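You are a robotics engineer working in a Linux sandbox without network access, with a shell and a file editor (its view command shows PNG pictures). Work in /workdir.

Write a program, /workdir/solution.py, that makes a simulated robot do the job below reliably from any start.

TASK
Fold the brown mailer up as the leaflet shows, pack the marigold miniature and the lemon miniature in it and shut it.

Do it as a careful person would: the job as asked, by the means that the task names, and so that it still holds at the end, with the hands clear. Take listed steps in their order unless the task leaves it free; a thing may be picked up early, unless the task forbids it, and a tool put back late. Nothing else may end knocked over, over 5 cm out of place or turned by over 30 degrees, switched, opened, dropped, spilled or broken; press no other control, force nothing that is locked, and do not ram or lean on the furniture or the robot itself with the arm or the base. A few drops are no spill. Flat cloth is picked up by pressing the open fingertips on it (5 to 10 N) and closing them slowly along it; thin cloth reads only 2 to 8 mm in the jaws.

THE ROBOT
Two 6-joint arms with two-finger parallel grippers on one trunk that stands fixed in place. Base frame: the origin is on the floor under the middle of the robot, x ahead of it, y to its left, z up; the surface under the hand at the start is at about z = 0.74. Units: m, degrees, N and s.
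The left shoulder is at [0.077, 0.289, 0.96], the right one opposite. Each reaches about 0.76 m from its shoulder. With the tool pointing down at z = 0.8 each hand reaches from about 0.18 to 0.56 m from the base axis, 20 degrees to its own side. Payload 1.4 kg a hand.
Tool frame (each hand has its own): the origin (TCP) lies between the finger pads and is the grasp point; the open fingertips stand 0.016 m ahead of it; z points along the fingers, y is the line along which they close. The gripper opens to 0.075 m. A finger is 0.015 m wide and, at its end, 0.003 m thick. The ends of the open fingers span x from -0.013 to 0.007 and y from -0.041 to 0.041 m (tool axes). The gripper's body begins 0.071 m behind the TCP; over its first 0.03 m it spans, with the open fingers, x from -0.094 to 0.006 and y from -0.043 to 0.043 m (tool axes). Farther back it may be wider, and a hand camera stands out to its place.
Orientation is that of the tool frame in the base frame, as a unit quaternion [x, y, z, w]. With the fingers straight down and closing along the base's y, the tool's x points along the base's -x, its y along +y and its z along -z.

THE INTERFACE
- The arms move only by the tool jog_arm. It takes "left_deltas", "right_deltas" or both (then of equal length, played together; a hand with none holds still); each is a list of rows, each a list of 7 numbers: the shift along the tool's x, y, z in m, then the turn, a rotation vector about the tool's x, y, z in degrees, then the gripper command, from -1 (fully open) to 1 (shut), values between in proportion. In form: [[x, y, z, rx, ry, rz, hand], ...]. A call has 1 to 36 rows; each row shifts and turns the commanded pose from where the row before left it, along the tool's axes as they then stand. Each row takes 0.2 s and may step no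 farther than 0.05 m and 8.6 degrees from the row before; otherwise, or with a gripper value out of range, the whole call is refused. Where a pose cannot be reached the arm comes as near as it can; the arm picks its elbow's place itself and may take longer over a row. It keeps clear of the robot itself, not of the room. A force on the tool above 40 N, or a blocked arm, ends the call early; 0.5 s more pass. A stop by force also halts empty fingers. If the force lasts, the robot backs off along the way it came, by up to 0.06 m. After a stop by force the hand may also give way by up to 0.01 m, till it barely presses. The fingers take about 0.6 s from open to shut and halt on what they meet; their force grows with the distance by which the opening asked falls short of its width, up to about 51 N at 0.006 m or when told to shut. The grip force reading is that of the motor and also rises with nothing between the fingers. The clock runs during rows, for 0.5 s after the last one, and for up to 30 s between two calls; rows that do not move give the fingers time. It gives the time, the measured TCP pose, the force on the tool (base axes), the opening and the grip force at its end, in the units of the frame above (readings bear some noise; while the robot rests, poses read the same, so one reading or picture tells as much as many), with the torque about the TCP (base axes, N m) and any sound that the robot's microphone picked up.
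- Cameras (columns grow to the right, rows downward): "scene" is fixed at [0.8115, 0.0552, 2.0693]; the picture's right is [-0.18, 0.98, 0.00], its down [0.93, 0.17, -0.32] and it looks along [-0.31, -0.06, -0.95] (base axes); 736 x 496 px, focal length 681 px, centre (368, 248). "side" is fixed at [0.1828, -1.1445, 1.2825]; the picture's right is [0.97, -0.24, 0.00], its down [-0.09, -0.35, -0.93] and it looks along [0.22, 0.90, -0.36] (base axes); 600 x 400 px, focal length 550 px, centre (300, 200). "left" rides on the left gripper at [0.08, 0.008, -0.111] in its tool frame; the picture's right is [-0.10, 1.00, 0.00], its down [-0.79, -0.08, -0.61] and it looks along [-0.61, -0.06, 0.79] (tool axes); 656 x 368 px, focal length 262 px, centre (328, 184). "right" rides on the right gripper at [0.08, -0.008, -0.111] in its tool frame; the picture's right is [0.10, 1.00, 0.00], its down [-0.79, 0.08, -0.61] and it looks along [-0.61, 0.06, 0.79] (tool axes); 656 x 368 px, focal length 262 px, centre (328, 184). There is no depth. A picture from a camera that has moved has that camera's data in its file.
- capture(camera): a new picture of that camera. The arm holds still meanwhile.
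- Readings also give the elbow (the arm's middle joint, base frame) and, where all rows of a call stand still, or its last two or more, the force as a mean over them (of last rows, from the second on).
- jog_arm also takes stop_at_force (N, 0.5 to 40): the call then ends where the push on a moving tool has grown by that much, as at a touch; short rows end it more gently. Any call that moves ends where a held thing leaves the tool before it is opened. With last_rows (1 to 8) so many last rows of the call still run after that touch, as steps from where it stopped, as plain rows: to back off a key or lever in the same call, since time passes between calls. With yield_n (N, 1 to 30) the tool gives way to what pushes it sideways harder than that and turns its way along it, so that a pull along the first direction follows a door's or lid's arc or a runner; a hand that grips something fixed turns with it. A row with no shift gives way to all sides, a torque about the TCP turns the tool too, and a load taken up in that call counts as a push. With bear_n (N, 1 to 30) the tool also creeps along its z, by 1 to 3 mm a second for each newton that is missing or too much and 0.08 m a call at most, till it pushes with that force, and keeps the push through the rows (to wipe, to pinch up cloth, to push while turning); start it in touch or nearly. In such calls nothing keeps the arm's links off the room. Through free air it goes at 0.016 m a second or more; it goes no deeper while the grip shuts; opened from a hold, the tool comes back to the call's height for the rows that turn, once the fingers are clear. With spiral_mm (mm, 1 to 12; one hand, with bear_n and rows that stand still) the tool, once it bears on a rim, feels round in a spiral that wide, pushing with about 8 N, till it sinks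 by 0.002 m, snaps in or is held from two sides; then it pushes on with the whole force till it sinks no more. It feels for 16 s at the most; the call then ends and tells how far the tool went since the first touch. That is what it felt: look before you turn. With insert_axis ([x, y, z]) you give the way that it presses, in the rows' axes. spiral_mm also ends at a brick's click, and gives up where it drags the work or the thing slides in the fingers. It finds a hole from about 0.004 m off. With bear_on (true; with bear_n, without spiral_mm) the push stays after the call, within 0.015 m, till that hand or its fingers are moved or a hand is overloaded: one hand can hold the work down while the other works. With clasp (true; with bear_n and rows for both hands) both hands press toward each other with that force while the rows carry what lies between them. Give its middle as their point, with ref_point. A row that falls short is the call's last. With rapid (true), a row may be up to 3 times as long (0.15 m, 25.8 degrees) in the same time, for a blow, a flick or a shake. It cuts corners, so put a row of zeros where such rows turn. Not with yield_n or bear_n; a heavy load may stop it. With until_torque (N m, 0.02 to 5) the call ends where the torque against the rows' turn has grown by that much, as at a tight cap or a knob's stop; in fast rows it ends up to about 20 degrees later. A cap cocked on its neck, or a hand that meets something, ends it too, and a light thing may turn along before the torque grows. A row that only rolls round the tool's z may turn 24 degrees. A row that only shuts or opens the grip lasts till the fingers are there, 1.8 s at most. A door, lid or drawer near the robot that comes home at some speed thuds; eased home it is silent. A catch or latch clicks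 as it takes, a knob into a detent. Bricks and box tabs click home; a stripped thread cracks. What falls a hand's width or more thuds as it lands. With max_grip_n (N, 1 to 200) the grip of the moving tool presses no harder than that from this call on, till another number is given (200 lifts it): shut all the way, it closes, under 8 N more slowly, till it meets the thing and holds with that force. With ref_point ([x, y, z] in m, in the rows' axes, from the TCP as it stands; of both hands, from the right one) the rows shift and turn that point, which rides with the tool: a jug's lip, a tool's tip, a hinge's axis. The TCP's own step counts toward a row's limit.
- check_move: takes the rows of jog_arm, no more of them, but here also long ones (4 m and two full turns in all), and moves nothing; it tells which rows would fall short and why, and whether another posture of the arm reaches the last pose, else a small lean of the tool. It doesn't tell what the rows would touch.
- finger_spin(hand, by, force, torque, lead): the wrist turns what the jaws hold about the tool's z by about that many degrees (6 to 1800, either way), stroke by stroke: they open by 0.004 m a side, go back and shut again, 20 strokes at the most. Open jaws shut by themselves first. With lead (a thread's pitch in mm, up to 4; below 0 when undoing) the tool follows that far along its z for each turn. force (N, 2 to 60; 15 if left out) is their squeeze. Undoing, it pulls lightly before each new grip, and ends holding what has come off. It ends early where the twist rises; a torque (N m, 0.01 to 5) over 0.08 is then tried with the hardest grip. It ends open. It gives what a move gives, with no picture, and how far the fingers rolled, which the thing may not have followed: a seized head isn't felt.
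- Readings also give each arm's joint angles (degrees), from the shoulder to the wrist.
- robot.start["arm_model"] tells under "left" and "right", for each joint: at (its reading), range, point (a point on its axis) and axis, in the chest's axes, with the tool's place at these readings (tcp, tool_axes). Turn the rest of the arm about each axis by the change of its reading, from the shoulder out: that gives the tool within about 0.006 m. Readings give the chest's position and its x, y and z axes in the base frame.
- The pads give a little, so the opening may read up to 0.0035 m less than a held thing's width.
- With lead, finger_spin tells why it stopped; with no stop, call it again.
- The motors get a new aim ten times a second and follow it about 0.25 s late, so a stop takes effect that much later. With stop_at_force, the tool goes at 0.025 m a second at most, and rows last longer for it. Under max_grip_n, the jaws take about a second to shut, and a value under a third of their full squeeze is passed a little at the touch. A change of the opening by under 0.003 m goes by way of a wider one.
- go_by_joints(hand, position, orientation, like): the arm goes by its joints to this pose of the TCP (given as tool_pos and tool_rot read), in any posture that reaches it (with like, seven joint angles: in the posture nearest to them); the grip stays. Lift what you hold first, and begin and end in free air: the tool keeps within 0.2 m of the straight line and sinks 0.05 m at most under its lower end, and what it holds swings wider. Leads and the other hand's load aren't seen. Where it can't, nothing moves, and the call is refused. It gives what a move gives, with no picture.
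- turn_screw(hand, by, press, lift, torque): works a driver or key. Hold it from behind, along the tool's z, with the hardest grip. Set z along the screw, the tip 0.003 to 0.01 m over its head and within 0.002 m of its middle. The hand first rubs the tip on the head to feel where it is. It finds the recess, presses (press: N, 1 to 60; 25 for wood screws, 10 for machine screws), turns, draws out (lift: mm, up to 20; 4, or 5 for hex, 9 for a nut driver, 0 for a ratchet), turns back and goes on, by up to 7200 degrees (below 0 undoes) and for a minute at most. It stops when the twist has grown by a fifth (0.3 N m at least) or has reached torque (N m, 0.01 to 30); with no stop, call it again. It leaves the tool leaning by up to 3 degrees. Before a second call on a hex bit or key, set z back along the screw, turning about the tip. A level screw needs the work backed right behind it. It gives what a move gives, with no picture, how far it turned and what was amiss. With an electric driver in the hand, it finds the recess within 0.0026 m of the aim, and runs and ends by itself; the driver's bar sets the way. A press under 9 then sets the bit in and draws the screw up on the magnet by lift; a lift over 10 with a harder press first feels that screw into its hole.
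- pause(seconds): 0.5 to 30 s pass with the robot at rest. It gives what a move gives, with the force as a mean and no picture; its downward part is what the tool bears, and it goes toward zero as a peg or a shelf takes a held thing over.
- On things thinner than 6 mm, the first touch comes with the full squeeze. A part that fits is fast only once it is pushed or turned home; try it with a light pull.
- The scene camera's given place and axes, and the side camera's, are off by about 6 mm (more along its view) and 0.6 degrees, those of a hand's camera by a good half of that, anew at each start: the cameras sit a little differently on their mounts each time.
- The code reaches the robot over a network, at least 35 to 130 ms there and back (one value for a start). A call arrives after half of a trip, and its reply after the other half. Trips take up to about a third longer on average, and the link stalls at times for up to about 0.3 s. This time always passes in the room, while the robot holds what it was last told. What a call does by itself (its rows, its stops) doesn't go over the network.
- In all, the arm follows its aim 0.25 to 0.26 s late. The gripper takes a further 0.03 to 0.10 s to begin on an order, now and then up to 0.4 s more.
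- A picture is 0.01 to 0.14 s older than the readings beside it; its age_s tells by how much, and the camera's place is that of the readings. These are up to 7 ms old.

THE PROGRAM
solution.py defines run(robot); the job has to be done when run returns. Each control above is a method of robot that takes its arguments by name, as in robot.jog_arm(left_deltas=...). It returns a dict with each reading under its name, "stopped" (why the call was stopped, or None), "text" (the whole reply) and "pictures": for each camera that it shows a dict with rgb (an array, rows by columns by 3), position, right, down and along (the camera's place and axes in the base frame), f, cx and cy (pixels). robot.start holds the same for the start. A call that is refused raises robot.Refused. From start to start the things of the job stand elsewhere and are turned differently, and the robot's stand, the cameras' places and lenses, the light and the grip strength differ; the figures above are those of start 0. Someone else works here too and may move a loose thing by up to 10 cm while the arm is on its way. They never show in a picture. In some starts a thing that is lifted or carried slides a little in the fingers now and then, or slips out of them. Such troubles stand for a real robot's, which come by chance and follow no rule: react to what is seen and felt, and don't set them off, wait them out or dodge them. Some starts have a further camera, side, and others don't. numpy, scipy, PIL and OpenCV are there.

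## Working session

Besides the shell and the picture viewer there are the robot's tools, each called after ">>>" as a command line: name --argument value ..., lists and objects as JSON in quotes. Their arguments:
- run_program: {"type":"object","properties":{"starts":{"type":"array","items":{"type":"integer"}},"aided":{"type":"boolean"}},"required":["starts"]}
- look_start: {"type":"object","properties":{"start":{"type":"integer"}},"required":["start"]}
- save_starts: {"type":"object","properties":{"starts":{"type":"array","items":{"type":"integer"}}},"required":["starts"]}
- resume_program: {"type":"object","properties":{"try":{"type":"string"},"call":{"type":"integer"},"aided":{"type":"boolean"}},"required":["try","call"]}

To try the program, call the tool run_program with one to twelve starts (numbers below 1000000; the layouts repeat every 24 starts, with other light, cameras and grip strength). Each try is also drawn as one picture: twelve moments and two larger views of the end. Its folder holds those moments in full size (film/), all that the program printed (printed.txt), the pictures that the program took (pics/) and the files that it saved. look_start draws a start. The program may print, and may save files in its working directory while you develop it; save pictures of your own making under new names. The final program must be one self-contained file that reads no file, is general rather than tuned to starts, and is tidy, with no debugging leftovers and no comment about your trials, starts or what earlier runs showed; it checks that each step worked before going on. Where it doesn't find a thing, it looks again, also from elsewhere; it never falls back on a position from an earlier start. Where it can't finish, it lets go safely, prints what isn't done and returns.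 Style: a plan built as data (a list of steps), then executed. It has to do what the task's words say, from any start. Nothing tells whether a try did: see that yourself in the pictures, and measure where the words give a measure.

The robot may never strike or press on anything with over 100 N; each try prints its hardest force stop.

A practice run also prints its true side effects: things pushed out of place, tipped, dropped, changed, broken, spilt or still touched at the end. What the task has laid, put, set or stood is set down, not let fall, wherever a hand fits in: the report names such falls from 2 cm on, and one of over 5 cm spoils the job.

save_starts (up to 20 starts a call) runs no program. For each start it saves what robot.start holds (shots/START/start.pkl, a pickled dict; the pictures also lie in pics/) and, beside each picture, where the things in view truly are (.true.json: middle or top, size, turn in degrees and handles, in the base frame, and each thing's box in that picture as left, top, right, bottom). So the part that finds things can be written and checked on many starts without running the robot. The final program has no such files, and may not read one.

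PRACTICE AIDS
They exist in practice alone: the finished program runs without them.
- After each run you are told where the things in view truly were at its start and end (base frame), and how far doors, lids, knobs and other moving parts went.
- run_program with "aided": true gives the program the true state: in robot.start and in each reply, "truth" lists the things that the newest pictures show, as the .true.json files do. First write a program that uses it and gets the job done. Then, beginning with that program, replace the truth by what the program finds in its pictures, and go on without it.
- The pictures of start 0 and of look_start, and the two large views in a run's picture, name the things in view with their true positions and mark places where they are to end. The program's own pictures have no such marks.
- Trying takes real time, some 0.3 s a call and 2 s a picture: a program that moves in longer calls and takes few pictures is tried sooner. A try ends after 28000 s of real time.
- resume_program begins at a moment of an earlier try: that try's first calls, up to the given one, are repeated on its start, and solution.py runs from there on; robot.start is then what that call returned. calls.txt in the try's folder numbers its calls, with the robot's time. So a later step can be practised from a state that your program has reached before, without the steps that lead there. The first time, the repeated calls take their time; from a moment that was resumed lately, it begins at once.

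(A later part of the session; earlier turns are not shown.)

```bash
cd /workdir; cat src/5_fold.py
```

```text
# ---------------------------------------------------------------- folding

class Flap:
    """Fingertip places on a panel that lies toward `out` from its hinge when flat."""

    def __init__(self, hinge, out, height=0):
        self.hinge, self.out = vec(*hinge, height), vec(*out, 0)

    def directions(self, angle):
        c, s = cos_sin(angle)
        return self.out * c + UP * s, UP * c - self.out * s

    def behind(self, angle, radius, lean, force=0):
        along, onward = self.directions(angle)
        return At(*self.hinge + radius * along - 3 * onward, lean, push=force * onward)

    def on_edge(self, angle, radius, start, lean, force):
        """On the flap's edge, which the fingertip met at the given start, pressing toward the hinge."""
        along, onward = self.directions(angle)
        return At(*start + radius * (along - self.out), lean, push=1.5 * (angle > 0) * onward - force * along)


DRAG_SPOTS = (((176, 0), (-176, 0)), ((112, 78), (-112, -78)), ((-112, 78), (112, -78)),
              ((60, 170), (-50, -80)), ((-60, 170), (50, -80)), ((0, 170), (0, -76)))
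ON_BACK_WALL = (0, 92, (0, 48, 0))
ON_LID = (0, 196, (0, 40, 0))
OVER_THE_WALL = At(24, 130, 195, (0, 26, 0), 75)
ON_FLAP = (166, 0, (30, 0, 0), 75)
INSIDE = (42, -7, (12, -32, -90))
ASTRIDE_WALL = (0, -26, -90)

# The ear's angle and the lean of the finger that pushes it there
EAR_SWEEPS = {
    "back": ((-20, 32, 8, 210), (10, 32, 8, 210), (35, 40, -8, 225), (60, 40, -24, 225),
             (80, 40, -32, 225), (100, 40, -32, 225), (125, 32, -32, 212), (152, 24, -32, 200)),
    "front": ((-20, 0, -40, 210), (10, 8, -40, 210), (35, 16, -40, 210), (60, 24, -32, 210),
              (80, 32, -24, 210), (100, 32, -16, 210), (125, 32, -8, 210), (152, 32, 0, 210)),
}

# The side flap's angle, the fingertip's distance from its hinge and the finger's lean
BY_THE_INNER_WALL = ((6, 103, 40, 0), (14, 98, 40, 0), (27, 92, 42, 0), (45, 90, 44, -5), (65, 88, 44, -10), (88, 80, 42, -14))
BY_THE_OUTER_WALL = ((6, 103, 40, 0), (12, 70, 48, 0), (25, 46, 50, 0), (50, 44, 48, -5), (70, 46, 46, -10), (88, 46, 42, -14))


class Folder(Watcher):
    def __init__(self, robot):
        super().__init__(robot)
        self.locked = set()

    @property
    def lid_hand(self):
        return self.left if self.mailer.axes[1, 1] > 0 else self.right

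    def drag_blank(self, goal):
        """Press two fingers on the blank and slide it toward a place, by a turn of 50 degrees at most."""
        mailer = self.mailer
        turn, shift = np.clip(1.1 * wrap(goal["yaw"] - mailer["yaw"]), -50, 50), goal.centre - mailer.centre
        pairs = np.array([[(*spot, 0) for spot in pair[::k]] for pair in DRAG_SPOTS for k in (1, -1)]) / 1000
        pair = max(pairs, key=lambda pair: (yawed(mailer["yaw"] + turn / 2) @ unit(pair[0] - pair[1]))[1])

        def spot(hand, t):
            return mailer.centre + shift * t + yawed(mailer["yaw"] + turn * t) @ pair[self.hands.index(hand)]

        def place(hand, t, z, press=0, pull=0):
            return hand.upright(spot(hand, t) + UP * z / 1000, pull * unit(spot(hand, t + 0.01) - spot(hand, t)) - press * UP)

        self.together({hand: [place(hand, 0, 60), place(hand, 0, 12)] for hand in self.hands}, step=FAST)
        for hand in self.hands:
            hand.settle()
        self.together({hand: [place(hand, 0, 1), place(hand, 0, 1, 7)] for hand in self.hands}, step=CREEP)
        self.together({hand: [place(hand, t, 1, 7, 3) for t in np.linspace(0, 1, 9)] for hand in self.hands}, step=0.004)
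        self.together({hand: [hand.upright(hand.fingertips), hand.upright(hand.fingertips + 0.06 * UP)] for hand in self.hands}, step=SLOW)
        mailer.update(x=goal["x"], y=goal["y"], yaw=wrap(mailer["yaw"] + 0.9 * turn))
        self.rest()

    @property
    def sideways(self):
        return Frame(x=0.39, y=-0.01, yaw=0) if wrap(self.mailer["yaw"] + 90) > 0 else Frame(x=0.39, y=0.01, yaw=180)

    def lay_sideways(self):
        self.look()
        goal = self.sideways
        for _ in range(6):
            if self.mailer.near(goal, 0.015, 5):
                return
            self.drag_blank(goal)
            self.look()
        raise Trouble("the blank does not slide into place")

    def lift_edge(self, hand, flap, radius, heading, rows):
        """Press the flat of the finger on a flat flap's edge and raise the flap by friction. The rows give
        the flap's angle, the finger's lean over it and the force."""
        def lean(tilt):
            return (*-tilt * flap.out[:2], heading)

        edge = flap.hinge + (radius + 2) * flap.out
        hand.go(At(*edge + 14 * flap.out + 30 * UP, lean(10)), step=0.03)
        edge[2] = hand.feel(*(edge + 14 * flap.out)[:2], lean(10)) - 0.6
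        hand.go(At(*edge + 2 * flap.out, lean(10)), flap.on_edge(0, radius, edge, lean(10), 10), step=CREEP)
        hand.go(*(flap.on_edge(0, radius, edge, lean(10), force) for force in (2, rows[0][2])), step=CREEP)
        miss = (hand.tip - edge) @ flap.out + 2
        if abs(miss) > 8:
            raise Trouble("the finger did not meet the flap's edge")
        edge += min(miss, 0) * flap.out
        hand.go(*(flap.on_edge(angle, radius, edge, lean(tilt), force) for angle, tilt, force in rows), step=0.006)
        self.link.wait(3)
        hand.go(flap.on_edge(rows[-1][0] - 6, radius, edge, lean(0), 1), At(*edge + 14 * flap.out + 85 * UP, lean(-8)),
                At(*edge + 30 * flap.out + 55 * UP, lean(-22)), step=0.012)

    def lift_base(self, hand):
        """Raise the base by the front wall's edge, so that a finger fits under it."""
        self.lift_edge(hand, Flap((-25, 53.5), (0, -1)), 160.2, 180,
                       ((1, 10, 7), (2, 10, 7), (3.5, 10, 7), (6, 10, 7), (15, 10, 7), (27, 6, 7), (46, 0, 5.5)))

    def crease_back(self, hand, holder):
        """Fold the base over onto the lid, far enough for the crease to stay square."""
        base = Flap((-10, 53.5), (0, -1))

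        def sweep(*rows, step):
            hand.go(*(base.behind(angle, radius, (0, -tilt, 180), force) for angle, radius, tilt, force in rows), step=step)

        hand.go(At(-10, -130, 22, (0, -38, 180)), At(-10, -115, 18, (0, -40, 180)))
        hand.settle()
        hand.go(At(-10, -84, 16, (0, -40, 180)), step=0.012)
        sweep((20, 133, 40, 1), (40, 130, 40, 1), (55, 128, 40, 2), (85, 128, 40, 2), (100, 128, 38, 2), (122, 128, 32, 2), step=0.012)
        self.link.wait(5)
        sweep((102, 128, 36, 0), (82, 128, 40, 0), (62, 128, 42, 0), (52, 120, 46, 0), step=BRISK)
        holder.ease_off()
        holder.go(At(0, 110, 22, ON_BACK_WALL[2]), At(0, 196, 22, ON_LID[2]))
        holder.hold_down(*ON_LID, force=14)
        sweep((50, 78, 50, 0), (70, 60, 48, 1), (90, 54, 44, 2), (110, 52, 38, 3), (125, 52, 32, 4), (140, 52, 26, 5), step=SLOW)
        sweep((152, 52, 22, 8), step=0.004)
        self.link.wait(5)
        sweep((135, 52, 26, 0), (120, 54, 32, 0), (100, 60, 42, 0), (75, 68, 48, 0), (60, 108, 42, 0), step=0.015)
        holder.ease_off()
        self.mailer["back"] = 83

    def fold_back(self):
        if self.mailer["back"] > 72:
            return
        if self.mailer["back"] < 5:
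            self.lay_sideways()
        holder, hand = self.lid_hand, self.other(self.lid_hand)
        self.together({hand: [At(-25, -150, 90, (0, 10, 180))],
                       holder: [At(0, 150, 110, ON_BACK_WALL[2]), At(0, 92, 35, ON_BACK_WALL[2])]}, step=FAST)
        holder.hold_down(*ON_BACK_WALL)
        self.look("back", "front")
        if abs(holder.tip - holder.held[:3]).max() > 15:
            raise Trouble("the mailer has moved")
        self.raise_until("front", 28, lambda: self.lift_base(hand), lambda: self.look("back", "front"))
        self.crease_back(hand, holder)
        self.together({holder: [At(24, 200, 120, (0, 30, 0)), OVER_THE_WALL],
                       hand: [At(0, -100, 130, (0, -30, 180)), At(0, -220, 150, (0, -10, 180))]}, step=0.03)
        self.look("back", "front")
        self.require("back", 72)

    def carry_home(self, hand, hold):
        """With the front wall pinched: slide the mailer to its place, its lid away from the robot, and let go."""
        mailer = self.mailer
        kick = 0.02 if mailer["front"] < 70 else 0    # a wall that springs back from the jaws pushes the mailer away
        frames = [mailer.toward(Frame(HOME, x=HOME["x"] - kick), t) for t in np.linspace(0, 1, 10)]
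        hand.go(*(hand.pose_at(hold._replace(z=hold.z + 3), frame) for frame in frames[1:]), step=0.012, turn=5, carrying=True)
        mailer.update(frames[-1])
        hand.go(hold._replace(z=hold.z + 1))
        hand.grip(75)
        hand.go(At(24, -65, 80, (0, 0, 0), 75))
        mailer.update(HOME)
        self.stand_by()

    def tip_back(self):
        """Pinch the front wall of the lying mailer and tip it back onto its base."""
        hand, base = self.lid_hand, Flap((24, 53.5), (0, -1))

        def astride(radius, tilt, gap):
            return At(*base.hinge + radius * base.directions(self.mailer["back"])[0], (0, tilt, 0), gap)

        def holding(angle, tilt, force=0, height=0):
            along = base.directions(angle)[0]
            return At(*base.hinge + 107 * along + up_the_wall * vec(0, *cos_sin(90 - tilt)) + height * UP, (0, tilt, 0), push=-force * along)

        hand.go(OVER_THE_WALL, astride(190, 24, 75), step=0.03)
        hand.settle()
        hand.go(astride(160, 20, 75), astride(128, 14, 75), step=0.012)
        hand.grip(0)
        hand.check_pinch()
        hand.settle()
        up_the_wall = hand.tip[2] - 106
        hand.go(holding(85, 12, 3), holding(70, 8, 3), holding(55, 6, 2), holding(40, 4, 1), holding(25, 3), holding(10, 3),
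                holding(0, 3, height=3), step=0.01, carrying=True)
        self.mailer.update(lying=0, front=52, back=72)
        self.carry_home(hand, holding(0, 3))

    def face_mailer(self, *creases, within=0.025):
        """Stand by and look; if the mailer has strayed, take it back by its front wall."""
        self.stand_by()
        self.look(*creases)
        if not self.mailer.near(HOME, within, 8):
            hold = At(24, -54 - 20 * cos_sin(self.mailer["front"])[0], 32, (0, 3, 0))
            hand = max(self.hands, key=lambda hand: hand.margin(hold))
            hand.go(At(170, -85, 105, (15, -10, -10), 70), hold._replace(z=90, gap=70), step=0.03)
            hand.settle()
            hand.go(hold._replace(gap=70), step=0.012)
            hand.grip(0)
            hand.check_pinch()
            self.carry_home(hand, hold._replace(v=-54))
            self.look("front", *creases)

    def stand_up(self):
        if self.mailer["lying"]:
            self.tip_back()
        self.face_mailer("back", "lid", "front", within=0.012)
        self.require("back", 60)

    def hold_flap(self, hand):
        hand.go(At(200, -20, 100, *ON_FLAP[2:]), At(*ON_FLAP[:2], 35, *ON_FLAP[2:]), step=FAST)
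        hand.hold_down(*ON_FLAP, force=20)

    def leave_flap(self, hand):
        hand.ease_off()
        hand.go(At(200, -20, 100, *ON_FLAP[2:]), At(200, -30, 100, (25, -10, -60)))

    def hold_inside(self, hand):
        lean = INSIDE[2]
        hand.go(At(170, -30, 100, lean), At(42, -28, 80, lean), At(42, -14, 22, lean), step=0.025)
        hand.hold_down(*INSIDE)

    def leave_inside(self, hand):
        lean = INSIDE[2]
        hand.ease_off()
        hand.go(At(42, -14, 22, lean), At(42, -28, 80, lean), At(170, -30, 100, lean))

    def crease_front(self, hand):
        wall = Flap((20, -53.5), (0, -1))

        def sweep(*rows, step):
            hand.go(*(wall.behind(angle, radius, (8, -tilt, 0), force) for angle, radius, tilt, force in rows), step=step)

        hand.go(At(120, -100, 100, (15, -10, -15)), At(20, -115, 60, (8, -12, 0)), At(20, -112, 24, (8, -14, 0)), step=FAST)
        hand.settle()
        sweep((35, 42, 14, 0), (60, 40, 14, 3), (90, 40, 14, 4), (115, 40, 14, 4), (135, 40, 12, 5), step=SLOW)
        sweep((150, 40, 10, 7), step=0.004)
        self.link.wait(5)
        sweep((135, 38, 12, 0), (110, 38, 14, 0), (85, 40, 14, 0), (65, 44, 14, 0), (65, 85, 10, 0), step=0.012)
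        hand.go(At(170, -60, 100, (25, -8, -60)), step=FAST)

    def fold_front(self):
        with self.held(self.left, self.hold_flap, self.leave_flap, "front"):
            self.crease_front(self.right)
        self.face_mailer("back", "lid", "front", within=0.012)
        self.require("front", 76)

    def fold_ear(self, hand, which):
        """Sweep an ear round with the very tip of the finger, low down, where it does not tip its wall."""
        side = 1 if which == "back" else -1

        def behind(angle, lean_u, lean_v, heading, force=0):
            c, s = cos_sin(angle)
            back = vec(s, side * c, 0)
            corners = 1000 * block((-7, 6), (-3, 3), (0,)) @ attitude(lean_u, lean_v, heading).T
            place = (vec(88.3, side * 53.5, 10 + 3 * max(s, 0) - corners[:, 2].min()) + np.interp(angle, (55, 152), (30, 34)) * vec(c, -side * s, 0)
                     + (0.75 - (corners @ back).min()) * back)
            return At(*place, (lean_u, lean_v, heading), push=-force * back)

        sweep = EAR_SWEEPS[which]
        lean = sweep[0][1:]
        if which == "back":
            hand.go(At(190, 30, 70, lean), At(175, 80, 40, lean), At(160, 84, 14, lean), step=0.025)
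            hand.settle()
            hand.go(At(122, 84, 12, lean), step=0.012)
        else:
            hand.go(At(175, -30, 60, (20, -25, 212)), At(165, -66, 50, lean), At(130, -80, 30, (6, -32, 210)), At(118, -80, 14, (2, -36, 210)), step=0.025)
            hand.settle()
        hand.go(*(behind(*row, 2 * (row[0] > 0)) for row in sweep[:6]), step=0.007, turn=4)
        hand.go(*(behind(*row, 2) for row in sweep[6:]), step=CREEP)
        self.link.wait(4)
        hand.go(*(behind(*row) for row in sweep[6:3:-1]), step=SLOW)
        hand.go(At(150, 10 if which == "back" else -25, 35, sweep[4][1:]))

    def fold_ears(self, side):
        hand = getattr(self, side)
        ears = {which: f"{side} {which} ear" for which in ("back", "front")}
        with self.held(self.other(hand), self.hold_inside, self.leave_inside, "back", "lid", "front", *ears.values()):
            self.nudge_back(hand)
            for which, ear in ears.items():
                if self.mailer[ear] < 70:
                    self.fold_ear(hand, which)
        self.face_mailer("back", "lid", "front", *ears.values(), within=0.014)
        for ear in ears.values():
            self.require(ear, 70, 115)

    def nudge_back(self, hand):
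        """The back wall stays where it is pushed within some degrees: push it upright by the wing."""
        lean = (48, -6, -88)
        hand.go(At(200, 20, 90, (40, -4, -100)), At(185, 112, 95, lean), At(104, 112, 95, lean), step=0.025)
        hand.settle()
        hand.go(At(104, 42, 100, lean), step=0.01)
        hand.go(At(104, 75, 100, lean), At(190, 75, 95, lean), At(200, 20, 90, (35, -4, -110)))

    def nudge_front(self, hand):
        lean = (32, -18, 205)
        hand.go(At(170, -50, 70, lean), At(125, -90, 50, lean), At(72, -88, 38, lean), step=0.025)
        hand.go(At(72, -52, 38, lean), step=SLOW)
        hand.go(At(72, -80, 40, lean), At(130, -85, 60, lean), At(190, -30, 90, (30, -10, -100)))

    def lift_side(self, hand):
        """Raise the side flap by its edge, so that a finger fits under it."""
        hand.go(At(230, 0, 80, (10, 0, -90)), step=0.03)
        self.lift_edge(hand, Flap((90.8, 0), (1, 0)), 111.2, -90,
                       ((1.5, 10, 6), (3, 10, 6), (5, 10, 6), (9, 10, 6), (20, 10, 5), (35, 5, 4), (47, 0, 3)))

    def raise_side(self, hand, sweep):
        """Slide a finger along the table under the side flap and sweep that upright."""
        flap, lean = Flap((90.8, -9), (1, 0)), (40, 0, -90)

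        def behind(rows, force):
            return [flap.behind(angle, radius, (lean_u, lean_v, -90), force * (angle > 20)) for angle, radius, lean_u, lean_v in rows]

        hand.go(At(220, -9, 40, lean), step=0.03)
        hand.go(At(198, -9, hand.feel(218, -9, lean) + 2, lean), *behind(sweep[:2], 0), step=SLOW)
        hand.go(*behind(sweep[2:], 1), step=0.012)
        self.link.wait(4)
        hand.go(*behind(sweep[-2:1:-1], 0))

    def roll_side(self, hand):
        """Roll the inner wall over the ears with the inner jaw, near its edge; the outer jaw backs the wall."""
        def inner_jaw(outer, bend, radius, lean_u, lean_v, gap, force=0):
            wall = Flap((90.8, -9), (1, 0))
            knee = wall.hinge + 54.8 * wall.directions(outer)[0] + 4.6 * wall.directions(outer + bend / 2)[0]
            along, onward = wall.directions(outer + bend)
            return At(*knee + radius * along - 3 * onward, (lean_u, lean_v, -90), gap, 1, force * onward)

        hand.go(inner_jaw(30, 10, 42, 42, -4, 50))
        hand.grip(50)
        hand.settle()
        hand.go(inner_jaw(50, 12, 42, 44, -8, 50, 1), inner_jaw(70, 14, 42, 44, -12, 50, 1), inner_jaw(88, 16, 43, 42, -16, 50, 1), step=0.01)
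        hand.go(inner_jaw(90, 35, 43, 36, -22, 50, 2), inner_jaw(90, 55, 42, 30, -24, 50, 2), step=0.006)
        hand.go(inner_jaw(90, 75, 41, 22, -26, 50, 2), inner_jaw(90, 90, 40, 16, -26, 50, 2), step=0.006)
        hand.go(*(inner_jaw(90, bend, 39, lean, -26, gap, 1) for bend, lean, gap in
                  ((102, 12, 47), (114, 8, 44), (124, 5, 40), (133, 2, 36))), step=0.004)
        hand.go(*(inner_jaw(90, bend, 39, lean, -26, gap, 1) for bend, lean, gap in
                  ((141, 0, 32), (148, 0, 28), (155, 0, 24), (161, 0, 20))), step=0.004)
        hand.go(*(At(92.5 - gap / 2, -9, 16, ASTRIDE_WALL, gap) for gap in (16, 12, 9)))

    def lock_side(self, hand):
        """Squeeze the doubled wall shut, then slide a light grip down it till its tabs click into their slots."""
        astride, clicks = At(88.5, -9, 18, ASTRIDE_WALL), self.link.clicks
        for squeeze in (7, 10, 5):
            hand.go(astride._replace(gap=11))
            hand.grip(0, max_grip_n=30)
            hand.go(astride, astride._replace(z=8, push=(0, 0, -1.5 * squeeze)), step=0.003, max_grip_n=squeeze)
            hand.go(astride._replace(z=8), step=SLOW)
            hand.grip(11, max_grip_n=200)
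            if self.link.clicks > clicks:
                break
        hand.grip(24)
        hand.go(At(88, -40, 80, ASTRIDE_WALL, 24), At(170, -40, 110, (20, -15, -90), 24))

    def fold_side(self, side):
        hand, mailer = getattr(self, side), self.mailer
        outer, top, inner = creases = [f"{side} {panel}" for panel in ("outer", "top", "inner")]

        def look():
            self.stand_by(hand)
            self.look("back", "lid", outer, top)

        if side not in self.locked:
            with self.held(self.other(hand), self.hold_inside, self.leave_inside, "back", "lid", "front", *creases):
                if not self.locked:    # a locked wall keeps the back and the front upright
                    self.nudge_back(hand)
                    self.nudge_front(hand)
                self.raise_until(inner, 11, lambda: self.lift_side(hand), look)
                self.raise_until(inner, 45, lambda: self.raise_side(hand, BY_THE_INNER_WALL), look)
                self.raise_until(outer, 32, lambda: self.raise_side(hand, BY_THE_OUTER_WALL), look)
                clicks = self.link.clicks
                self.roll_side(hand)
                self.lock_side(hand)
                if self.link.clicks == clicks:
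                    raise Trouble("the tabs did not click into their slots")
                self.locked.add(side)
                mailer.update(dict.fromkeys(creases, 90))
        self.face_mailer("back", "lid", "front", outer)
        self.require(outer, 80)
```

```bash
cd /workdir; cat src/6_pack.py src/7_lid.py
```

```text
# ---------------------------------------------------------------- the miniatures

# Each painting: its ground, the band across its foot, and blots given by colour, middle and half axes in mm
Painting = namedtuple("Painting", "ground band blots")
PAINTINGS = {
    "marigold": Painting((220, 208, 135), (63, 115, 168), (
        ((224, 224, 224), (0, -21), (10, 10)), ((211, 97, 48), (0, 16.5), (14, 14)),
        ((110, 49, 30), (0, 16.5), (5.5, 5.5)), ((70, 125, 70), (8, -4), (6, 4)))),
    "lemon": Painting((210, 182, 190), (52, 115, 99), (
        ((215, 215, 215), (0, -17.5), (22, 11)), ((215, 195, 47), (-7, -9), (11, 8.5)),
        ((215, 195, 47), (6, -13.5), (11, 8.5)), ((70, 125, 90), (8, 6), (4, 7)))),
}
MINIATURE = vec(0.052, 0.074, 0.016)


def hues(rgb):
    """Colour in terms that the light shifts but does not scale."""
    r, g, b = np.moveaxis(np.log(rgb), -1, 0)
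    return np.stack([1.6 * (r - g), g - b, 0.4 * (r + g)], -1).astype(np.float32)


def painted(painting, yaw, cell):
    """A miniature as seen from above, with a dark margin, and the mask that holds both."""
    steps = np.arange(-round(0.05 / cell), round(0.05 / cell) + 1) * cell * 1000
    x, y = np.moveaxis(np.stack(np.meshgrid(steps, steps, indexing="ij"), -1) @ yawed(yaw)[:2, :2], -1, 0)
    beyond = np.maximum(abs(x) - 500 * MINIATURE[0], abs(y) - 500 * MINIATURE[1])
    rgb = np.where((y < -16.5)[..., None], painting.band, painting.ground).astype(np.float32)
    for colour, (mx, my), (rx, ry) in painting.blots:
        rgb[np.hypot((x - mx) / rx, (y - my) / ry) < 1] = colour
    rgb[beyond > 0] = 95
    return hues(cv2.GaussianBlur(rgb, (0, 0), 0.003 / cell) + 6), (beyond < 3).astype(np.float32)


def match_painting(view, painting, centre, halves, height, cell, yaws):
    """The best score (1 is perfect), x, y and yaw of a painting on a level patch of a view."""
    xs, ys = (np.arange(c - half - 0.05, c + half + 0.05 + 2 * cell, cell) for c, half in zip(centre, halves))
    pixels = view.pixels(np.stack([*np.meshgrid(xs, ys, indexing="ij"), np.full((len(xs), len(ys)), height)], -1)).astype(np.float32)
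    image = hues(cv2.GaussianBlur(cv2.remap(view.smooth, pixels, None, cv2.INTER_LINEAR, borderValue=(90, 90, 90)), (0, 0), 0.0025 / cell))
    found = []
    for yaw in yaws:
        shape, mask = painted(painting, yaw, cell)
        shape = (shape - shape[mask > 0].mean(0)) * mask[..., None]
        sums = [cv2.matchTemplate(np.ascontiguousarray(layer), mask, cv2.TM_CCORR) for layer in (*np.moveaxis(image, -1, 0), (image ** 2).sum(-1))]
        variance = sums[3] - sum(total ** 2 for total in sums[:3]) / mask.sum()
        scores = (2 * cv2.matchTemplate(image, shape, cv2.TM_CCORR) - variance) / (shape ** 2).sum()
        i, j = np.unravel_index(scores.argmax(), scores.shape)
        found.append((scores.max(), xs[i + len(mask) // 2], ys[j + len(mask) // 2], yaw))
    return max(found)


def find_painting(view, painting, centre=(0.45, 0), halves=(0.25, 0.6), height=TABLE + MINIATURE[2]):
    _, x, y, yaw = match_painting(view, painting, centre, halves, height, 0.003, range(-180, 180, 12))
    return match_painting(view, painting, (x, y), (0.008, 0.008), height, 0.001, np.arange(yaw - 12, yaw + 12.1, 1.5))


GRASP = At(0, -3, 0, (0, -32, -90), 75)
CAMERA_CORNER = vec(0.1, 0, -0.12)
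IN_THE_TRAY = 35
OVER_THE_TRAY = At(10, -48, 100, (0, -14, -90), 75)
BESIDE_THE_TRAY = At(170, -30, 100, GRASP.lean, 64)


class Packer(Folder):
    def __init__(self, robot):
        super().__init__(robot)
        self.slots = {}    # for each miniature, the hand whose half of the tray it goes to

    def locate(self, name, camera, enough=0.68, **where):
        score, x, y, yaw = find_painting(self.view(camera), PAINTINGS[name], **where)
        return Frame(x=x, y=y, yaw=yaw) if score > enough else None

    def search(self, name):
        """Where a miniature lies: by the scene camera, then by all cameras with the arms in two other places."""
        found = self.locate(name, "scene")
        for place in (REST, TUCKED_IN):
            if not found:
                self.rest(place)
                found = next(filter(None, (self.locate(name, camera) for camera in (*self.fixed, "left", "right"))), None)
        if found is not None and self.left.wanted.position[1] < 0.15:
            self.rest()
        return found

    def find(self, name):
        place = self.search(name)
        if not place:
            raise Trouble(f"the {name} miniature is nowhere to be seen")
        return place

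    def in_tray(self, place):
        return self.locked and (abs(self.mailer.axes.T @ (place.centre - self.mailer.centre)) < (0.07, 0.036, 1)).all()

    def graspable(self, hand, place):
        """The miniature's frame, turned so that the hand best reaches it from its -v end; None if it cannot."""
        def ease(frame):
            pose = hand.pose_at(GRASP, frame)
            x, y, _ = pose.position + pose.axes @ CAMERA_CORNER
            room = min(x - 0.22, 0.58 - abs(y), abs(y - self.mailer["y"]) - 0.17 if self.mailer["back"] > 30 else 1)
            return min(hand.margin(pose), hand.margin(hand.pose_at(GRASP._replace(z=60), frame)), 4 + 500 * room)

        best = max((Frame(place, yaw=place["yaw"] + turn) for turn in (0, 180)), key=ease)
        return best if ease(best) > 4 else None

    def slide(self, hand, place, goal):
        """Press a fingertip on a miniature and draw it a little toward a place."""
        start, shift = place.centre + UP * MINIATURE[2], goal.centre - place.centre
        shift *= min(1, 0.07 / np.linalg.norm(shift))
        hand.go(hand.upright(start + 0.05 * UP), hand.upright(start + 0.012 * UP), step=FAST)
        hand.settle()
        hand.go(hand.upright(start), hand.upright(start, -5 * UP), hand.upright(start + shift, 2 * unit(shift) - 5 * UP), step=CREEP)
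        hand.go(hand.upright(hand.fingertips), hand.upright(hand.fingertips + 0.05 * UP), step=SLOW)

    def reach_for(self, name, place):
        """Bring a hand over a miniature, till its own camera agrees on where that lies."""
        for _ in range(6):
            hand = self.left if place["y"] > self.mailer["y"] else self.right
            frame = self.graspable(hand, place)
            if frame:
                hand.go(*(hand.pose_at(GRASP._replace(z=z), frame) for z in (90, 60)), step=FAST)
                hand.settle()
                seen = self.locate(name, hand.name, centre=place.centre, halves=(0.12, 0.12))
                if seen and seen.near(place, 0.015, 10):
                    return hand, Frame(seen, yaw=frame["yaw"] + wrap(seen["yaw"] - place["yaw"]))
            else:
                self.slide(hand, place, Frame(x=0.44, y=hand.sign * 0.36))
                seen = None
            if not seen:
                self.rest()
            place = seen or self.find(name)
        raise Trouble(f"could not get a hand to the {name} miniature")

    def pick(self, name, place):
        """Gives the hand that holds the miniature; its load is its place when the miniature stands on the table."""
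        hand, frame = self.reach_for(name, place)
        with hand.working_in(frame):
            hand.go(GRASP._replace(z=28))
            hold = GRASP._replace(z=hand.feel(*GRASP[:2], GRASP.lean, GRASP.gap) + 2)
            hand.go(hold, step=CREEP)
            hand.grip(0, max_grip_n=35)
            hand.load = hold._replace(gap=0)
            self.carry(hand, dict(z=25), step=SLOW)
        return hand

    def holds_miniature(self, hand):
        return hand.load and abs(hand.opening - 1000 * MINIATURE[0]) < 5

    def carry(self, hand, *places, **options):
        if self.holds_miniature(hand):
            hand.go(*(hand.load._replace(**place) for place in places), carrying=True, **options)
        if not self.holds_miniature(hand):
            raise Slip("the jaws do not hold the miniature")

    def set_down(self, hand, u=0, v=0, floor=0):
        hold = hand.load._replace(u=u, v=v)
        hand.go(hold._replace(z=hand.feel(u, v, hold.lean, level=hold.z + floor)))
        hand.grip(64, max_grip_n=200)
        hand.load = None
        hand.go(hold._replace(v=v - 4, z=30, gap=64), hold._replace(v=v - 14, z=80, gap=64), step=0.012)

    def put_aside(self, hand):
        spots = [(x, hand.sign * y) for y in (0.36, 0.4, 0.44, 0.48) for x in (0.45, 0.49, 0.53)]
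        x, y = max(spots, key=lambda spot: min(self.room_at(*spot), 0.12))
        with hand.working_in(Frame(x=x, y=y, yaw=-90)):
            self.carry(hand, dict(z=25))
            self.set_down(hand)
        self.rest()

    def room_at(self, x, y):
        """How far a place lies from what the blank and the hands will sweep."""
        outline = RIM[::3, :2] / 1000
        frames = [self.mailer.toward(self.sideways if self.mailer["lying"] else HOME, t) for t in np.linspace(0, 1, 8)]
        swept = np.vstack([outline @ frame.axes[:2, :2].T + frame.centre[:2] for frame in frames])
        return min(np.linalg.norm(swept - (x, y), axis=1).min(), abs(y) - 0.2)

    def set_aside(self, name):
        """Move a miniature out of the way if it lies in it."""
        place = self.find(name)
        if self.room_at(place["x"], place["y"]) < 0.08:
            self.put_aside(self.pick(name, place))

    def put_in(self, hand, name):
        taken = [owner for other, owner in self.slots.items() if other != name]
        self.slots[name] = self.other(hand) if hand in taken else hand
        u = IN_THE_TRAY if self.slots[name] is hand else -IN_THE_TRAY
        self.carry(hand, dict(u=190, v=-25, z=30))
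        self.look()
        self.carry(hand, dict(u=150, v=-20, z=78), dict(u=u, v=-8, z=78))
        hand.settle()
        self.set_down(hand, u, -4, floor=1.5)

    def seen_in_tray(self, hand, name):
        hand.go(OVER_THE_TRAY)
        seen = self.locate(name, hand.name, enough=0.4, centre=self.mailer.centre, halves=(0.07, 0.1))
        hand.go(BESIDE_THE_TRAY)
        return seen and self.in_tray(seen)

    def pack(self, name):
        place = self.search(name)
        if place and not self.in_tray(place):
            hand = self.pick(name, place)
            self.put_in(hand, name)
        else:
            hand = self.slots.get(name, self.right)
            hand.go(BESIDE_THE_TRAY)
        if not self.seen_in_tray(hand, name):
            raise Trouble(f"the {name} miniature is not in the tray")
        self.face_mailer("back", "lid")


# ---------------------------------------------------------------- the lid

BEHIND_THE_BOX = At(22, 62, 15, (55, 5, -90))
BEFORE_THE_BOX = At(55, -66, 15, (32, -22, 203))
ON_SIDE_WALL = At(88.5, -28, 30, (0, -36, -90))
ABOVE_THE_BOX = At(170, -10, 200, (25, -10, -30), 64)


class Ridge:
    """Poses of an open hand over the lid, its front jaw on the tuck flap and its rear one toward the lid."""

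    def __init__(self, hand, back):
        self.hand, self.lid = hand, Flap((-15, 53.5 + 54.1 * cos_sin(back)[0]), (0, 1), 54.7)

    def on_tuck(self, angle, bend):
        along, onward = self.lid.directions(angle + bend)
        return self.lid.hinge + 104.5 * self.lid.directions(angle)[0] + 31 * along - 0.75 * onward

    def on_lid(self, angle):
        along, onward = self.lid.directions(angle)
        return self.lid.hinge + 64 * along - 0.75 * onward

    def by_tip(self, tip, side, tilt, gap, push=(0, 0, 0)):
        return self.hand.swung(At(*tip + vec(0, side * gap / 2, 2.5), (28, 0, 0), gap, push=push), tip, (tilt, 0, 0))

    def pressing(self, angle, bend, force, weight=0, tilt=None, gap=64):
        tilt = np.interp(angle, (90, 124, 134, 146), (14, 2, -2, 2)) if tilt is None else tilt
        push = force * self.lid.directions(angle + bend)[1] + weight * self.lid.directions(angle)[1]
        return self.by_tip(self.on_tuck(angle, bend), 1, tilt, gap, push)

    def astride(self, angle, bend, *forces):
        span = self.on_lid(angle) - self.on_tuck(angle, bend)
        return self.pressing(angle, bend, *forces, tilt=np.degrees(np.arctan2(span[2], span[1])), gap=np.linalg.norm(span) + 2)

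    def press_down(self, mailer, to, *how):
        """Meet the tuck flap where it stands and push the lid down by it."""
        angle = mailer["back"] + mailer["lid"]
        touch = self.pressing(angle, mailer["tuck"], 0)
        self.hand.go(ABOVE_THE_BOX, touch._replace(position=touch.position + 0.025 * UP), step=0.03)
        self.hand.settle()
        self.hand.go(touch, step=SLOW)
        self.hand.go(*(self.pressing(lid, *how) for lid in np.arange(to, angle + 5, -11)[::-1]), step=0.006)


class Shutter(Packer):
    def pinch_wall(self, hand):
        above = ON_SIDE_WALL._replace(v=-32, z=78, gap=28)
        hand.go(At(170, -35, 100, (12, -30, -90), 28), above, step=0.03)
        hand.settle()
        hand.go(ON_SIDE_WALL._replace(gap=28), step=0.012)
        hand.grip(0)
        hand.go(ON_SIDE_WALL._replace(push=(0, 0, -6)))

    def leave_wall(self, hand):
        hand.go(ON_SIDE_WALL)
        hand.grip(28)
        hand.go(ON_SIDE_WALL._replace(v=-32, z=78, gap=28), At(170, -35, 100, (12, -30, -90), 28))

    @property
    def lid_angle(self):
        return self.mailer["back"] + self.mailer["lid"]

    def lid(self):
        return Flap((0, 53.5 + 54.1 * cos_sin(self.mailer["back"])[0]), (0, 1), 54.7)

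    def crease_tuck(self, hand):
        """Pinch the tuck flap from the side and twist it about its crease."""
        lid, standing = self.lid(), self.lid_angle

        def holding(angle, bend, gap=0, back=0, force=0):
            crease = lid.hinge + 104.5 * lid.directions(angle)[0]
            pinch = At(*crease + vec(40 + 0.55 * back, 0, 23 + 0.85 * back), (32, 0, 0), gap, push=(0, force, 0))
            return hand.swung(pinch, crease, (angle + bend - 90, 0, 0))

        hand.go(At(170, -10, 200, (25, -10, -30), 44), holding(standing, 14, 44, 48), step=0.03)
        hand.settle()
        hand.go(holding(standing, 14, 44), step=0.012)
        hand.grip(0)
        hand.go(*(holding(np.interp(bend, (20, 100), (standing, 72)), bend, force=2) for bend in range(20, 101, 10)), turn=5)
        self.link.wait(4)
        hand.go(*(holding(angle, bend) for angle, bend in ((80, 85), (86, 70), (92, 55))))
        hand.grip(30)
        hand.go(holding(92, 55, 30, 50), At(170, -10, 170, (35, -10, -60), 30), step=0.03)

    def wing_root(self, height):
        lid = self.lid()
        return lid.hinge + height * lid.directions(self.lid_angle)[0] + vec(82.4, 0, 0)

    def twist_wing(self, hand):
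        """Pinch a wing and twist it about its crease."""
        root = self.wing_root(58)

        def holding(bend, gap=0, back=0):
            return hand.swung(At(*root + vec(20 + back, 0, 0.5 * back), (46, 0, 0), gap), root, (0, 0, -bend))

        hand.go(At(200, -10, 140, (35, -10, -40), 44), holding(0, 44, 60), step=0.03)
        hand.settle()
        hand.go(holding(0, 44), step=0.012)
        hand.grip(0)
        hand.go(*(holding(bend) for bend in range(15, 121, 15)))
        self.link.wait(3)
        hand.go(*(holding(bend) for bend in (105, 90, 75)), turn=7)
        hand.grip(30)
        hand.go(holding(75, 30, 50))

    def squeeze_wing(self, hand):
        """Slide the jaws over a wing and the lid and squeeze the two together; the wing springs back to square."""
        root = self.wing_root(62)

        def astride(u, front, gap, force=0):
            return At(*root + vec(u, gap / 2 - front, 0), (58, 0, 0), gap, push=(-force, 0, 0))

        hand.go(At(170, -20, 135, (45, -12, -35), 46), astride(45, 32, 46), step=0.025)
        hand.settle()
        hand.go(astride(15, 32, 46), astride(0, 33, 46, 2), astride(-20, 31, 42, 2), astride(-38, 27, 36, 1), step=0.006)
        hand.go(*(astride(-40, gap - 3, gap) for gap in (28, 22, 16, 13)))
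        hand.go(*(astride(-40, gap - 8, gap) for gap in (20, 32, 44, 56, 68)))
        hand.go(astride(-40, 60, 68), astride(30, 60, 68), At(190, -30, 130, (35, -12, -50), 68))

    def way_to_wall(self, place):
        """The places that lead round the box to a place at its front or back wall."""
        v = place.v + 22 * np.sign(place.v)
        return At(190, -10, 90, (40, -10, -100)), place._replace(u=170, v=v, z=35), place._replace(v=v)

    def block(self, hand, place):
        """Stand a finger on the table against a wall, so that the box cannot slide that way."""
        hand.go(*self.way_to_wall(place), step=0.025)
        hand.settle()
        hand.go(place, step=SLOW)
        hand.hold_down(place.u, place.v, place.lean, force=13)

    def unblock(self, hand, place):
        hand.go(hand.held, place._replace(v=place.v + 8 * np.sign(place.v), z=8), step=SLOW)
        hand.go(*self.way_to_wall(place)[::-1])

    def blocked(self, place):
        return self.held(self.left, lambda hand: self.block(hand, place), lambda hand: self.unblock(hand, place), "back", "lid", "tuck")

    def crease_lid(self, hand):
        ridge = Ridge(hand, self.mailer["back"])
        ridge.press_down(self.mailer, 148, 68, 1, 1.5)
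        self.link.wait(5)
        hand.go(ridge.pressing(130, 62, 1), ridge.pressing(112, 50, 0), ridge.pressing(105, 35, 0), step=0.012)
        hand.go(ABOVE_THE_BOX._replace(u=30, z=215), ABOVE_THE_BOX, step=0.03)
        self.mailer["lid"] = 30

    def tuck_in(self, hand):
        """Bring the lid down by the tuck flap, squeeze that past square and lower it in behind the front wall.
        The rear jaw keeps the lid down while the front one lets go."""
        ridge = Ridge(hand, self.mailer["back"])
        ridge.press_down(self.mailer, 134, 76, 3)
        hand.go(*(ridge.astride(*row) for row in ((139, 80, 3.5), (141, 90, 4.5))), step=0.003)
        hand.go(*(ridge.astride(*row) for row in ((143, 100, 4.5), (145, 110, 4), (146, 115, 3))), step=0.003)
        hand.go(*(ridge.astride(angle, 115, 1.5, 2) for angle in (152, 158, 163)), step=0.004)
        hand.go(*(ridge.by_tip(ridge.on_lid(angle), -1, tilt, gap, (0, 0, -3)) for angle, tilt, gap in
                  ((165, 22, 44), (167, 16, 48), (169, 10, 54), (170, 5, 61), (171, 1, 68))), step=0.003)
        hand.go(ridge.by_tip(ridge.on_lid(171) + 40 * UP, -1, 1, 68), step=SLOW)
        hand.go(At(0, -20, 190, (28, -12, 0), 68), ABOVE_THE_BOX)
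        self.mailer.update(lid=168 - self.mailer["back"], tuck=90)

    def press_lid(self, hand):
        """Press the lid home with a fingertip near its front edge."""
        lean = (6, -8, -30)
        hand.go(At(120, -20, 170, (15, -10, -30)), At(0, -28, 130, lean), At(0, -28, 105, lean), step=0.03)
        hand.settle()
        hand.go(At(0, -30, 75, lean), At(0, -33, 56, lean, push=(0, 0, -4)), step=CREEP)
        hand.go(At(0, -33, 55, lean, push=(0, 0, -10)), At(0, -37, 55, lean, push=(0, -3, -10)), step=CREEP)
        self.link.wait(6)
        hand.go(At(0, -37, 56, lean), At(0, -37, 80, lean), step=CREEP)
        hand.go(At(0, -30, 150, lean), At(170, -10, 170, (25, -10, -30)))

    def fold_wing(self, side):
        hand, wing = getattr(self, side), f"{side} wing"
        with self.held(self.other(hand), self.pinch_wall, self.leave_wall, "back", "lid", wing):
            if self.mailer[wing] < 45:
                self.twist_wing(hand)
                self.stand_by(hand)
                self.look("back", "lid", wing)
                self.require(wing, 45)
            if self.mailer[wing] < 80:
                self.squeeze_wing(hand)
        self.face_mailer("back", "lid", wing)
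        self.require(wing, 80, 110)

    def fold_tuck(self):
        with self.held(self.left, self.pinch_wall, self.leave_wall, "back", "lid", "tuck"):
            self.crease_tuck(self.right)
        self.face_mailer("back", "lid", "tuck")
        self.require("tuck", 40)

    def fold_lid(self):
        with self.blocked(BEFORE_THE_BOX):
            self.crease_lid(self.right)
        self.stand_by()
        self.look("lid", "tuck")
        self.require("lid", 102 - self.mailer["back"])

    def shut_lid(self):
        mailer = self.mailer
        if self.lid_angle < 160:
            with self.blocked(BEHIND_THE_BOX):
                self.tuck_in(self.right)
            self.stand_by()
            self.look("lid")
            self.require("lid", 160 - mailer["back"])
        self.press_lid(self.right)
        self.stand_by()
        self.link.wait(5)
        self.look("lid")
        self.require("lid", 174 - mailer["back"])
```

```bash
cd /workdir; python build.py; cat off/reach.py; cat off/t.py | head -60; cat off/lid.sh; cat s.sh o.sh seg.sh
```

```text
"joint margins of every move, over logged calibrations and box offsets"
import sys; sys.path.insert(0,'/workdir/off')
from replay import *
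import collections,itertools
cals=[[e for e in dbg.loadlog(f'073_start{s}') if e['control']=='cal'][0] for s in (0,1,2,3,5,7,9,10,15,16)]
worst,reach,shelf=(collections.defaultdict(list) for _ in range(3)); BODY=np.vstack([*HAND_PARTS,block((75,100),(-14,14),(-105,-132))]); state={}
def line():
    f=sys._getframe(); o=[]
    while f:
        if f.f_code.co_filename.endswith('core.py') and f.f_code.co_name not in('play','go','together','sweep','<genexpr>','<listcomp>','grip','hold_down','ease_off'): o.append(f'{f.f_code.co_name}:{f.f_lineno}')
        f=f.f_back
    return o[0]
def play(self,paths,**k):
    for h,poses in paths.items():
        Q=np.array([h.joints_for(p) for p in poses]); M=np.minimum(Q-LIMITS[:,0],LIMITS[:,1]-Q); i,j=np.unravel_index(M.argmin(),M.shape)
        worst[line()].append((M.min(),f'q{j+1}={Q[i,j]:.0f} row{i+1}/{len(poses)} {h.name} {state["tag"]}'))
        def far(p):
            R=p.axes; w=p.position-h.shift-R@LINKS[5]-vec(0.06,h.sign*0.3,0.96); l=yawed(-np.degrees(np.arctan2(w[1],w[0])))@R; c,s_=cos_sin(np.degrees(np.arctan2(l[0,2],l[2,2]))); return 1000*(0.5085-np.hypot(np.hypot(*w[:2])-0.02-0.0733*s_,w[2]-0.0733*c))
        F=[far(p) for p in poses]; reach[line()].append((min(F),f'row{np.argmin(F)+1}/{len(poses)} {h.name} {state["tag"]}'))
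        C=[1000*np.maximum(X_[:,0]-0.18,X_[:,2]-0.89).min() for p in poses for X_ in [BODY@p.axes.T+p.position]]; shelf[line()].append((min(C),f'row{np.argmin(C)+1}/{len(poses)} {h.name} {state["tag"]}')); h.wanted=poses[-1]; h.gap=poses[-1].gap
Link.play=play; Link.wait=lambda *a:0; Hand.settle=Hand.check_pinch=lambda s:0; Hand.pose=property(lambda s:s.__dict__.get('wanted') or Pose(vec(0.3,0.4*s.sign,0.95),attitude(0,0,180),0))
def feel(s,u,v,lean,gap=0,level=0): s.go(At(u,v,level,lean,gap)); return level
Hand.feel=feel
Watcher.look=lambda *a,**k:0; Watcher.require=lambda *a:0; Watcher.raise_until=lambda s,p,h,m,l:(m(),l()); Hand.withdraw=lambda s:0; Packer.check_hold=Packer.locate=lambda *a,**k:0
def audit(offs,stages):
    for c,(dx,dy,dyaw) in itertools.product(range(len(cals)),offs):
        j=job_of(cals[c]); state['tag']=f'cal{c} {dx,dy,dyaw}'
        for st,ang in stages:
            j.mailer.update(Mailer({dbg.LONG[k]:v for k,v in ang.items()}),x=X+dx/1000,y=dy/1000,yaw=-90+dyaw)
            for h in j.hands: h.wanted=h.pose_at(STANDBY,HOME)
            try: eval(st)
            except Trouble as t: pass
X=float(sys.argv[1]); d=eval(sys.argv[2]); S=[('j.fold_front()',dict(B=72,F=52))]
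for s in('left','right'): S+=[(f'j.fold_ears("{s}")',dict(B=72,F=86)),(f'j.fold_side("{s}")',dict(B=72,F=78)),(f'j.fold_wing("{s}")',dict(B=86,F=86))]
S+=[('j.seen_in_tray(j.right,"lemon")',dict(B=86)),('j.fold_tuck()',dict(B=86)),('j.shut_lid()',dict(B=86,T=52))]
if __name__=='__main__':
    audit([(0,0,0)]+([(d[0],0,0),(-d[0],0,0),(0,d[0],d[1]),(0,d[0],-d[1]),(0,-d[0],d[1]),(0,-d[0],-d[1])] if d[0] else []),S)
    for name,D,lim in (('joint',worst,5),('reach',reach,float(sys.argv[3])),('shelf',shelf,float(sys.argv[3]))):
        for k,v in sorted(D.items(),key=lambda kv:min(kv[1])):
            if min(v)[0]<lim and not(name=='joint' and 'q3=' in min(v)[1] and 'q3=1' not in min(v)[1][:4]+'x'*(min(v)[1][5]==' ')  ) and not (name=='joint' and min(v)[1][:3]=='q3=' and float(min(v)[1].split()[0][3:])<90): print(name,'%-22s %5.1f %s'%(k,*min(v)))
import sys,os; sys.path.insert(0,'/workdir/dev'); os.chdir('/workdir/off'); os.system('python /workdir/build.py')
from sim import Fake
import dbg,core,numpy as np; dbg.P=print; dbg.Dev.dump=lambda *a:None
core.SAG[:]=0; core.PLAY[:]=0
a=dict(yaw=-90,x=0.41,y=0,seed=None,ang=None,only=None,views=((-25,35),),cols=4,size=330,span=0.46,err=0.3,minis=())
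for s in sys.argv[2:]: k,v=s.split('=',1); a[k]=eval(v)
for k in list(a):
    if k.isupper(): setattr(core,k,a[k])
r=Fake(c=(a['x'],a['y']),yaw=a['yaw'],seed=a['seed'],ang=a['ang'],err=a['err'],minis=a['minis']); d=dbg.Dev(r,truth='only'); d.job.look()
for h in d.job.hands: h.gap=0; h.start_afresh()
try: d.do(*sys.argv[1].split(','))
except core.Trouble as e: print('TROUBLE',e,d.where()); import traceback; print([f'{f.name}:{f.lineno}' for f in traceback.extract_tb(e.__traceback__)])
if a['only']!=0: r.sheet(views=a['views'],only=a['only'],cols=a['cols'],size=a['size'],span=a['span'])
#!/bin/bash
# lid.sh stages extra-angles [more args]
st=$1; ex=$2; shift; shift
python /workdir/off/t.py $st x=0.415 "ang={'B':87,'F':85,'L':6,'lfe':89,'lbe':89,'rfe':89,'rbe':89,'lo':90,'lt':90,'li':90,'ro':90,'rt':90,'ri':90,$ex}" "minis=((0.415,0.035,90),(0.415,-0.035,90))" "$@" 2>&1 | sed -E 's/(lfe|lbe|rfe|rbe|lo|lt|li|ro|rt|ri)=[0-9]+ //g' | cut -c1-200
#!/bin/bash
n=${1:-$(ls /workdir/runs | tail -1 | cut -c1-3)}
date +%T; for d in /workdir/runs/${n}_*; do echo "### $(basename $d)"; grep -E "${2:-^==|^Trouble|GAVE|CRASH|STOP|>>|TROUBLE|NOT MET|REFUSED|gauge|^ left|^ right}" $d/out.txt | cut -c1-170; done
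#!/bin/bash
# o.sh [pattern to drop] [width] [lines] [run]
n=${4:-$(ls /workdir/runs | tail -1 | cut -c1-3)}
for d in /workdir/runs/${n}_*; do echo "#### $(basename $d)"; grep -v -E "${1:-zzzz}" $d/out.txt | cut -c1-${2:-150} | tail -${3:-70}; done
#!/bin/bash
# seg.sh run from-regex to-regex [drop] [width]: lines after the first match of from, up to the first following match of to
awk -v a="$2" -v b="$3" 'f{print; if($0~b) exit} !f&&$0~a{f=1}' /workdir/runs/$1/out.txt | grep -v -E "${4:-feel<|stand_by}" | sed -E 's/<(fold_side|fold_ears|fold_back|fold_wing|shut_lid|fold_tuck|stand_up)//; s/  +/ /g' | cut -c1-${5:-130}
```

```bash
cd /workdir; sed -i "s/('j.shut_lid()',dict(B=86,T=52))\]/('j.fold_lid()',dict(B=86,T=52)),('j.shut_lid()',dict(B=86,L=27,T=52))]/" off/reach.py; time python off/reach.py 0.415 10,5 5 2>&1 | cut -c1-150 | head -60
```

```text
joint crease_tuck:1541        -1.3 q4=-89 row18/18 right cal4 (-10, 0, 0)
reach block:1589             -31.5 row8/14 left cal2 (0, 10, -5)
reach unblock:1596           -31.5 row9/15 left cal2 (0, 10, -5)
reach nudge_back:1164        -17.5 row8/12 right cal8 (0, -10, 5)
reach fold_ear:1137          -13.7 row13/13 right cal8 (0, -10, 5)
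reach fold_ear:1139          -12.4 row1/4 right cal8 (0, -10, 5)
reach fold_ear:1143           -4.9 row1/23 right cal8 (0, 10, 5)
reach block:1591              -3.2 row1/3 left cal2 (0, -10, -5)
reach unblock:1595             3.0 row6/6 left cal2 (0, -10, -5)
real	0m52.921s
user	0m52.763s
sys	0m0.088s
```

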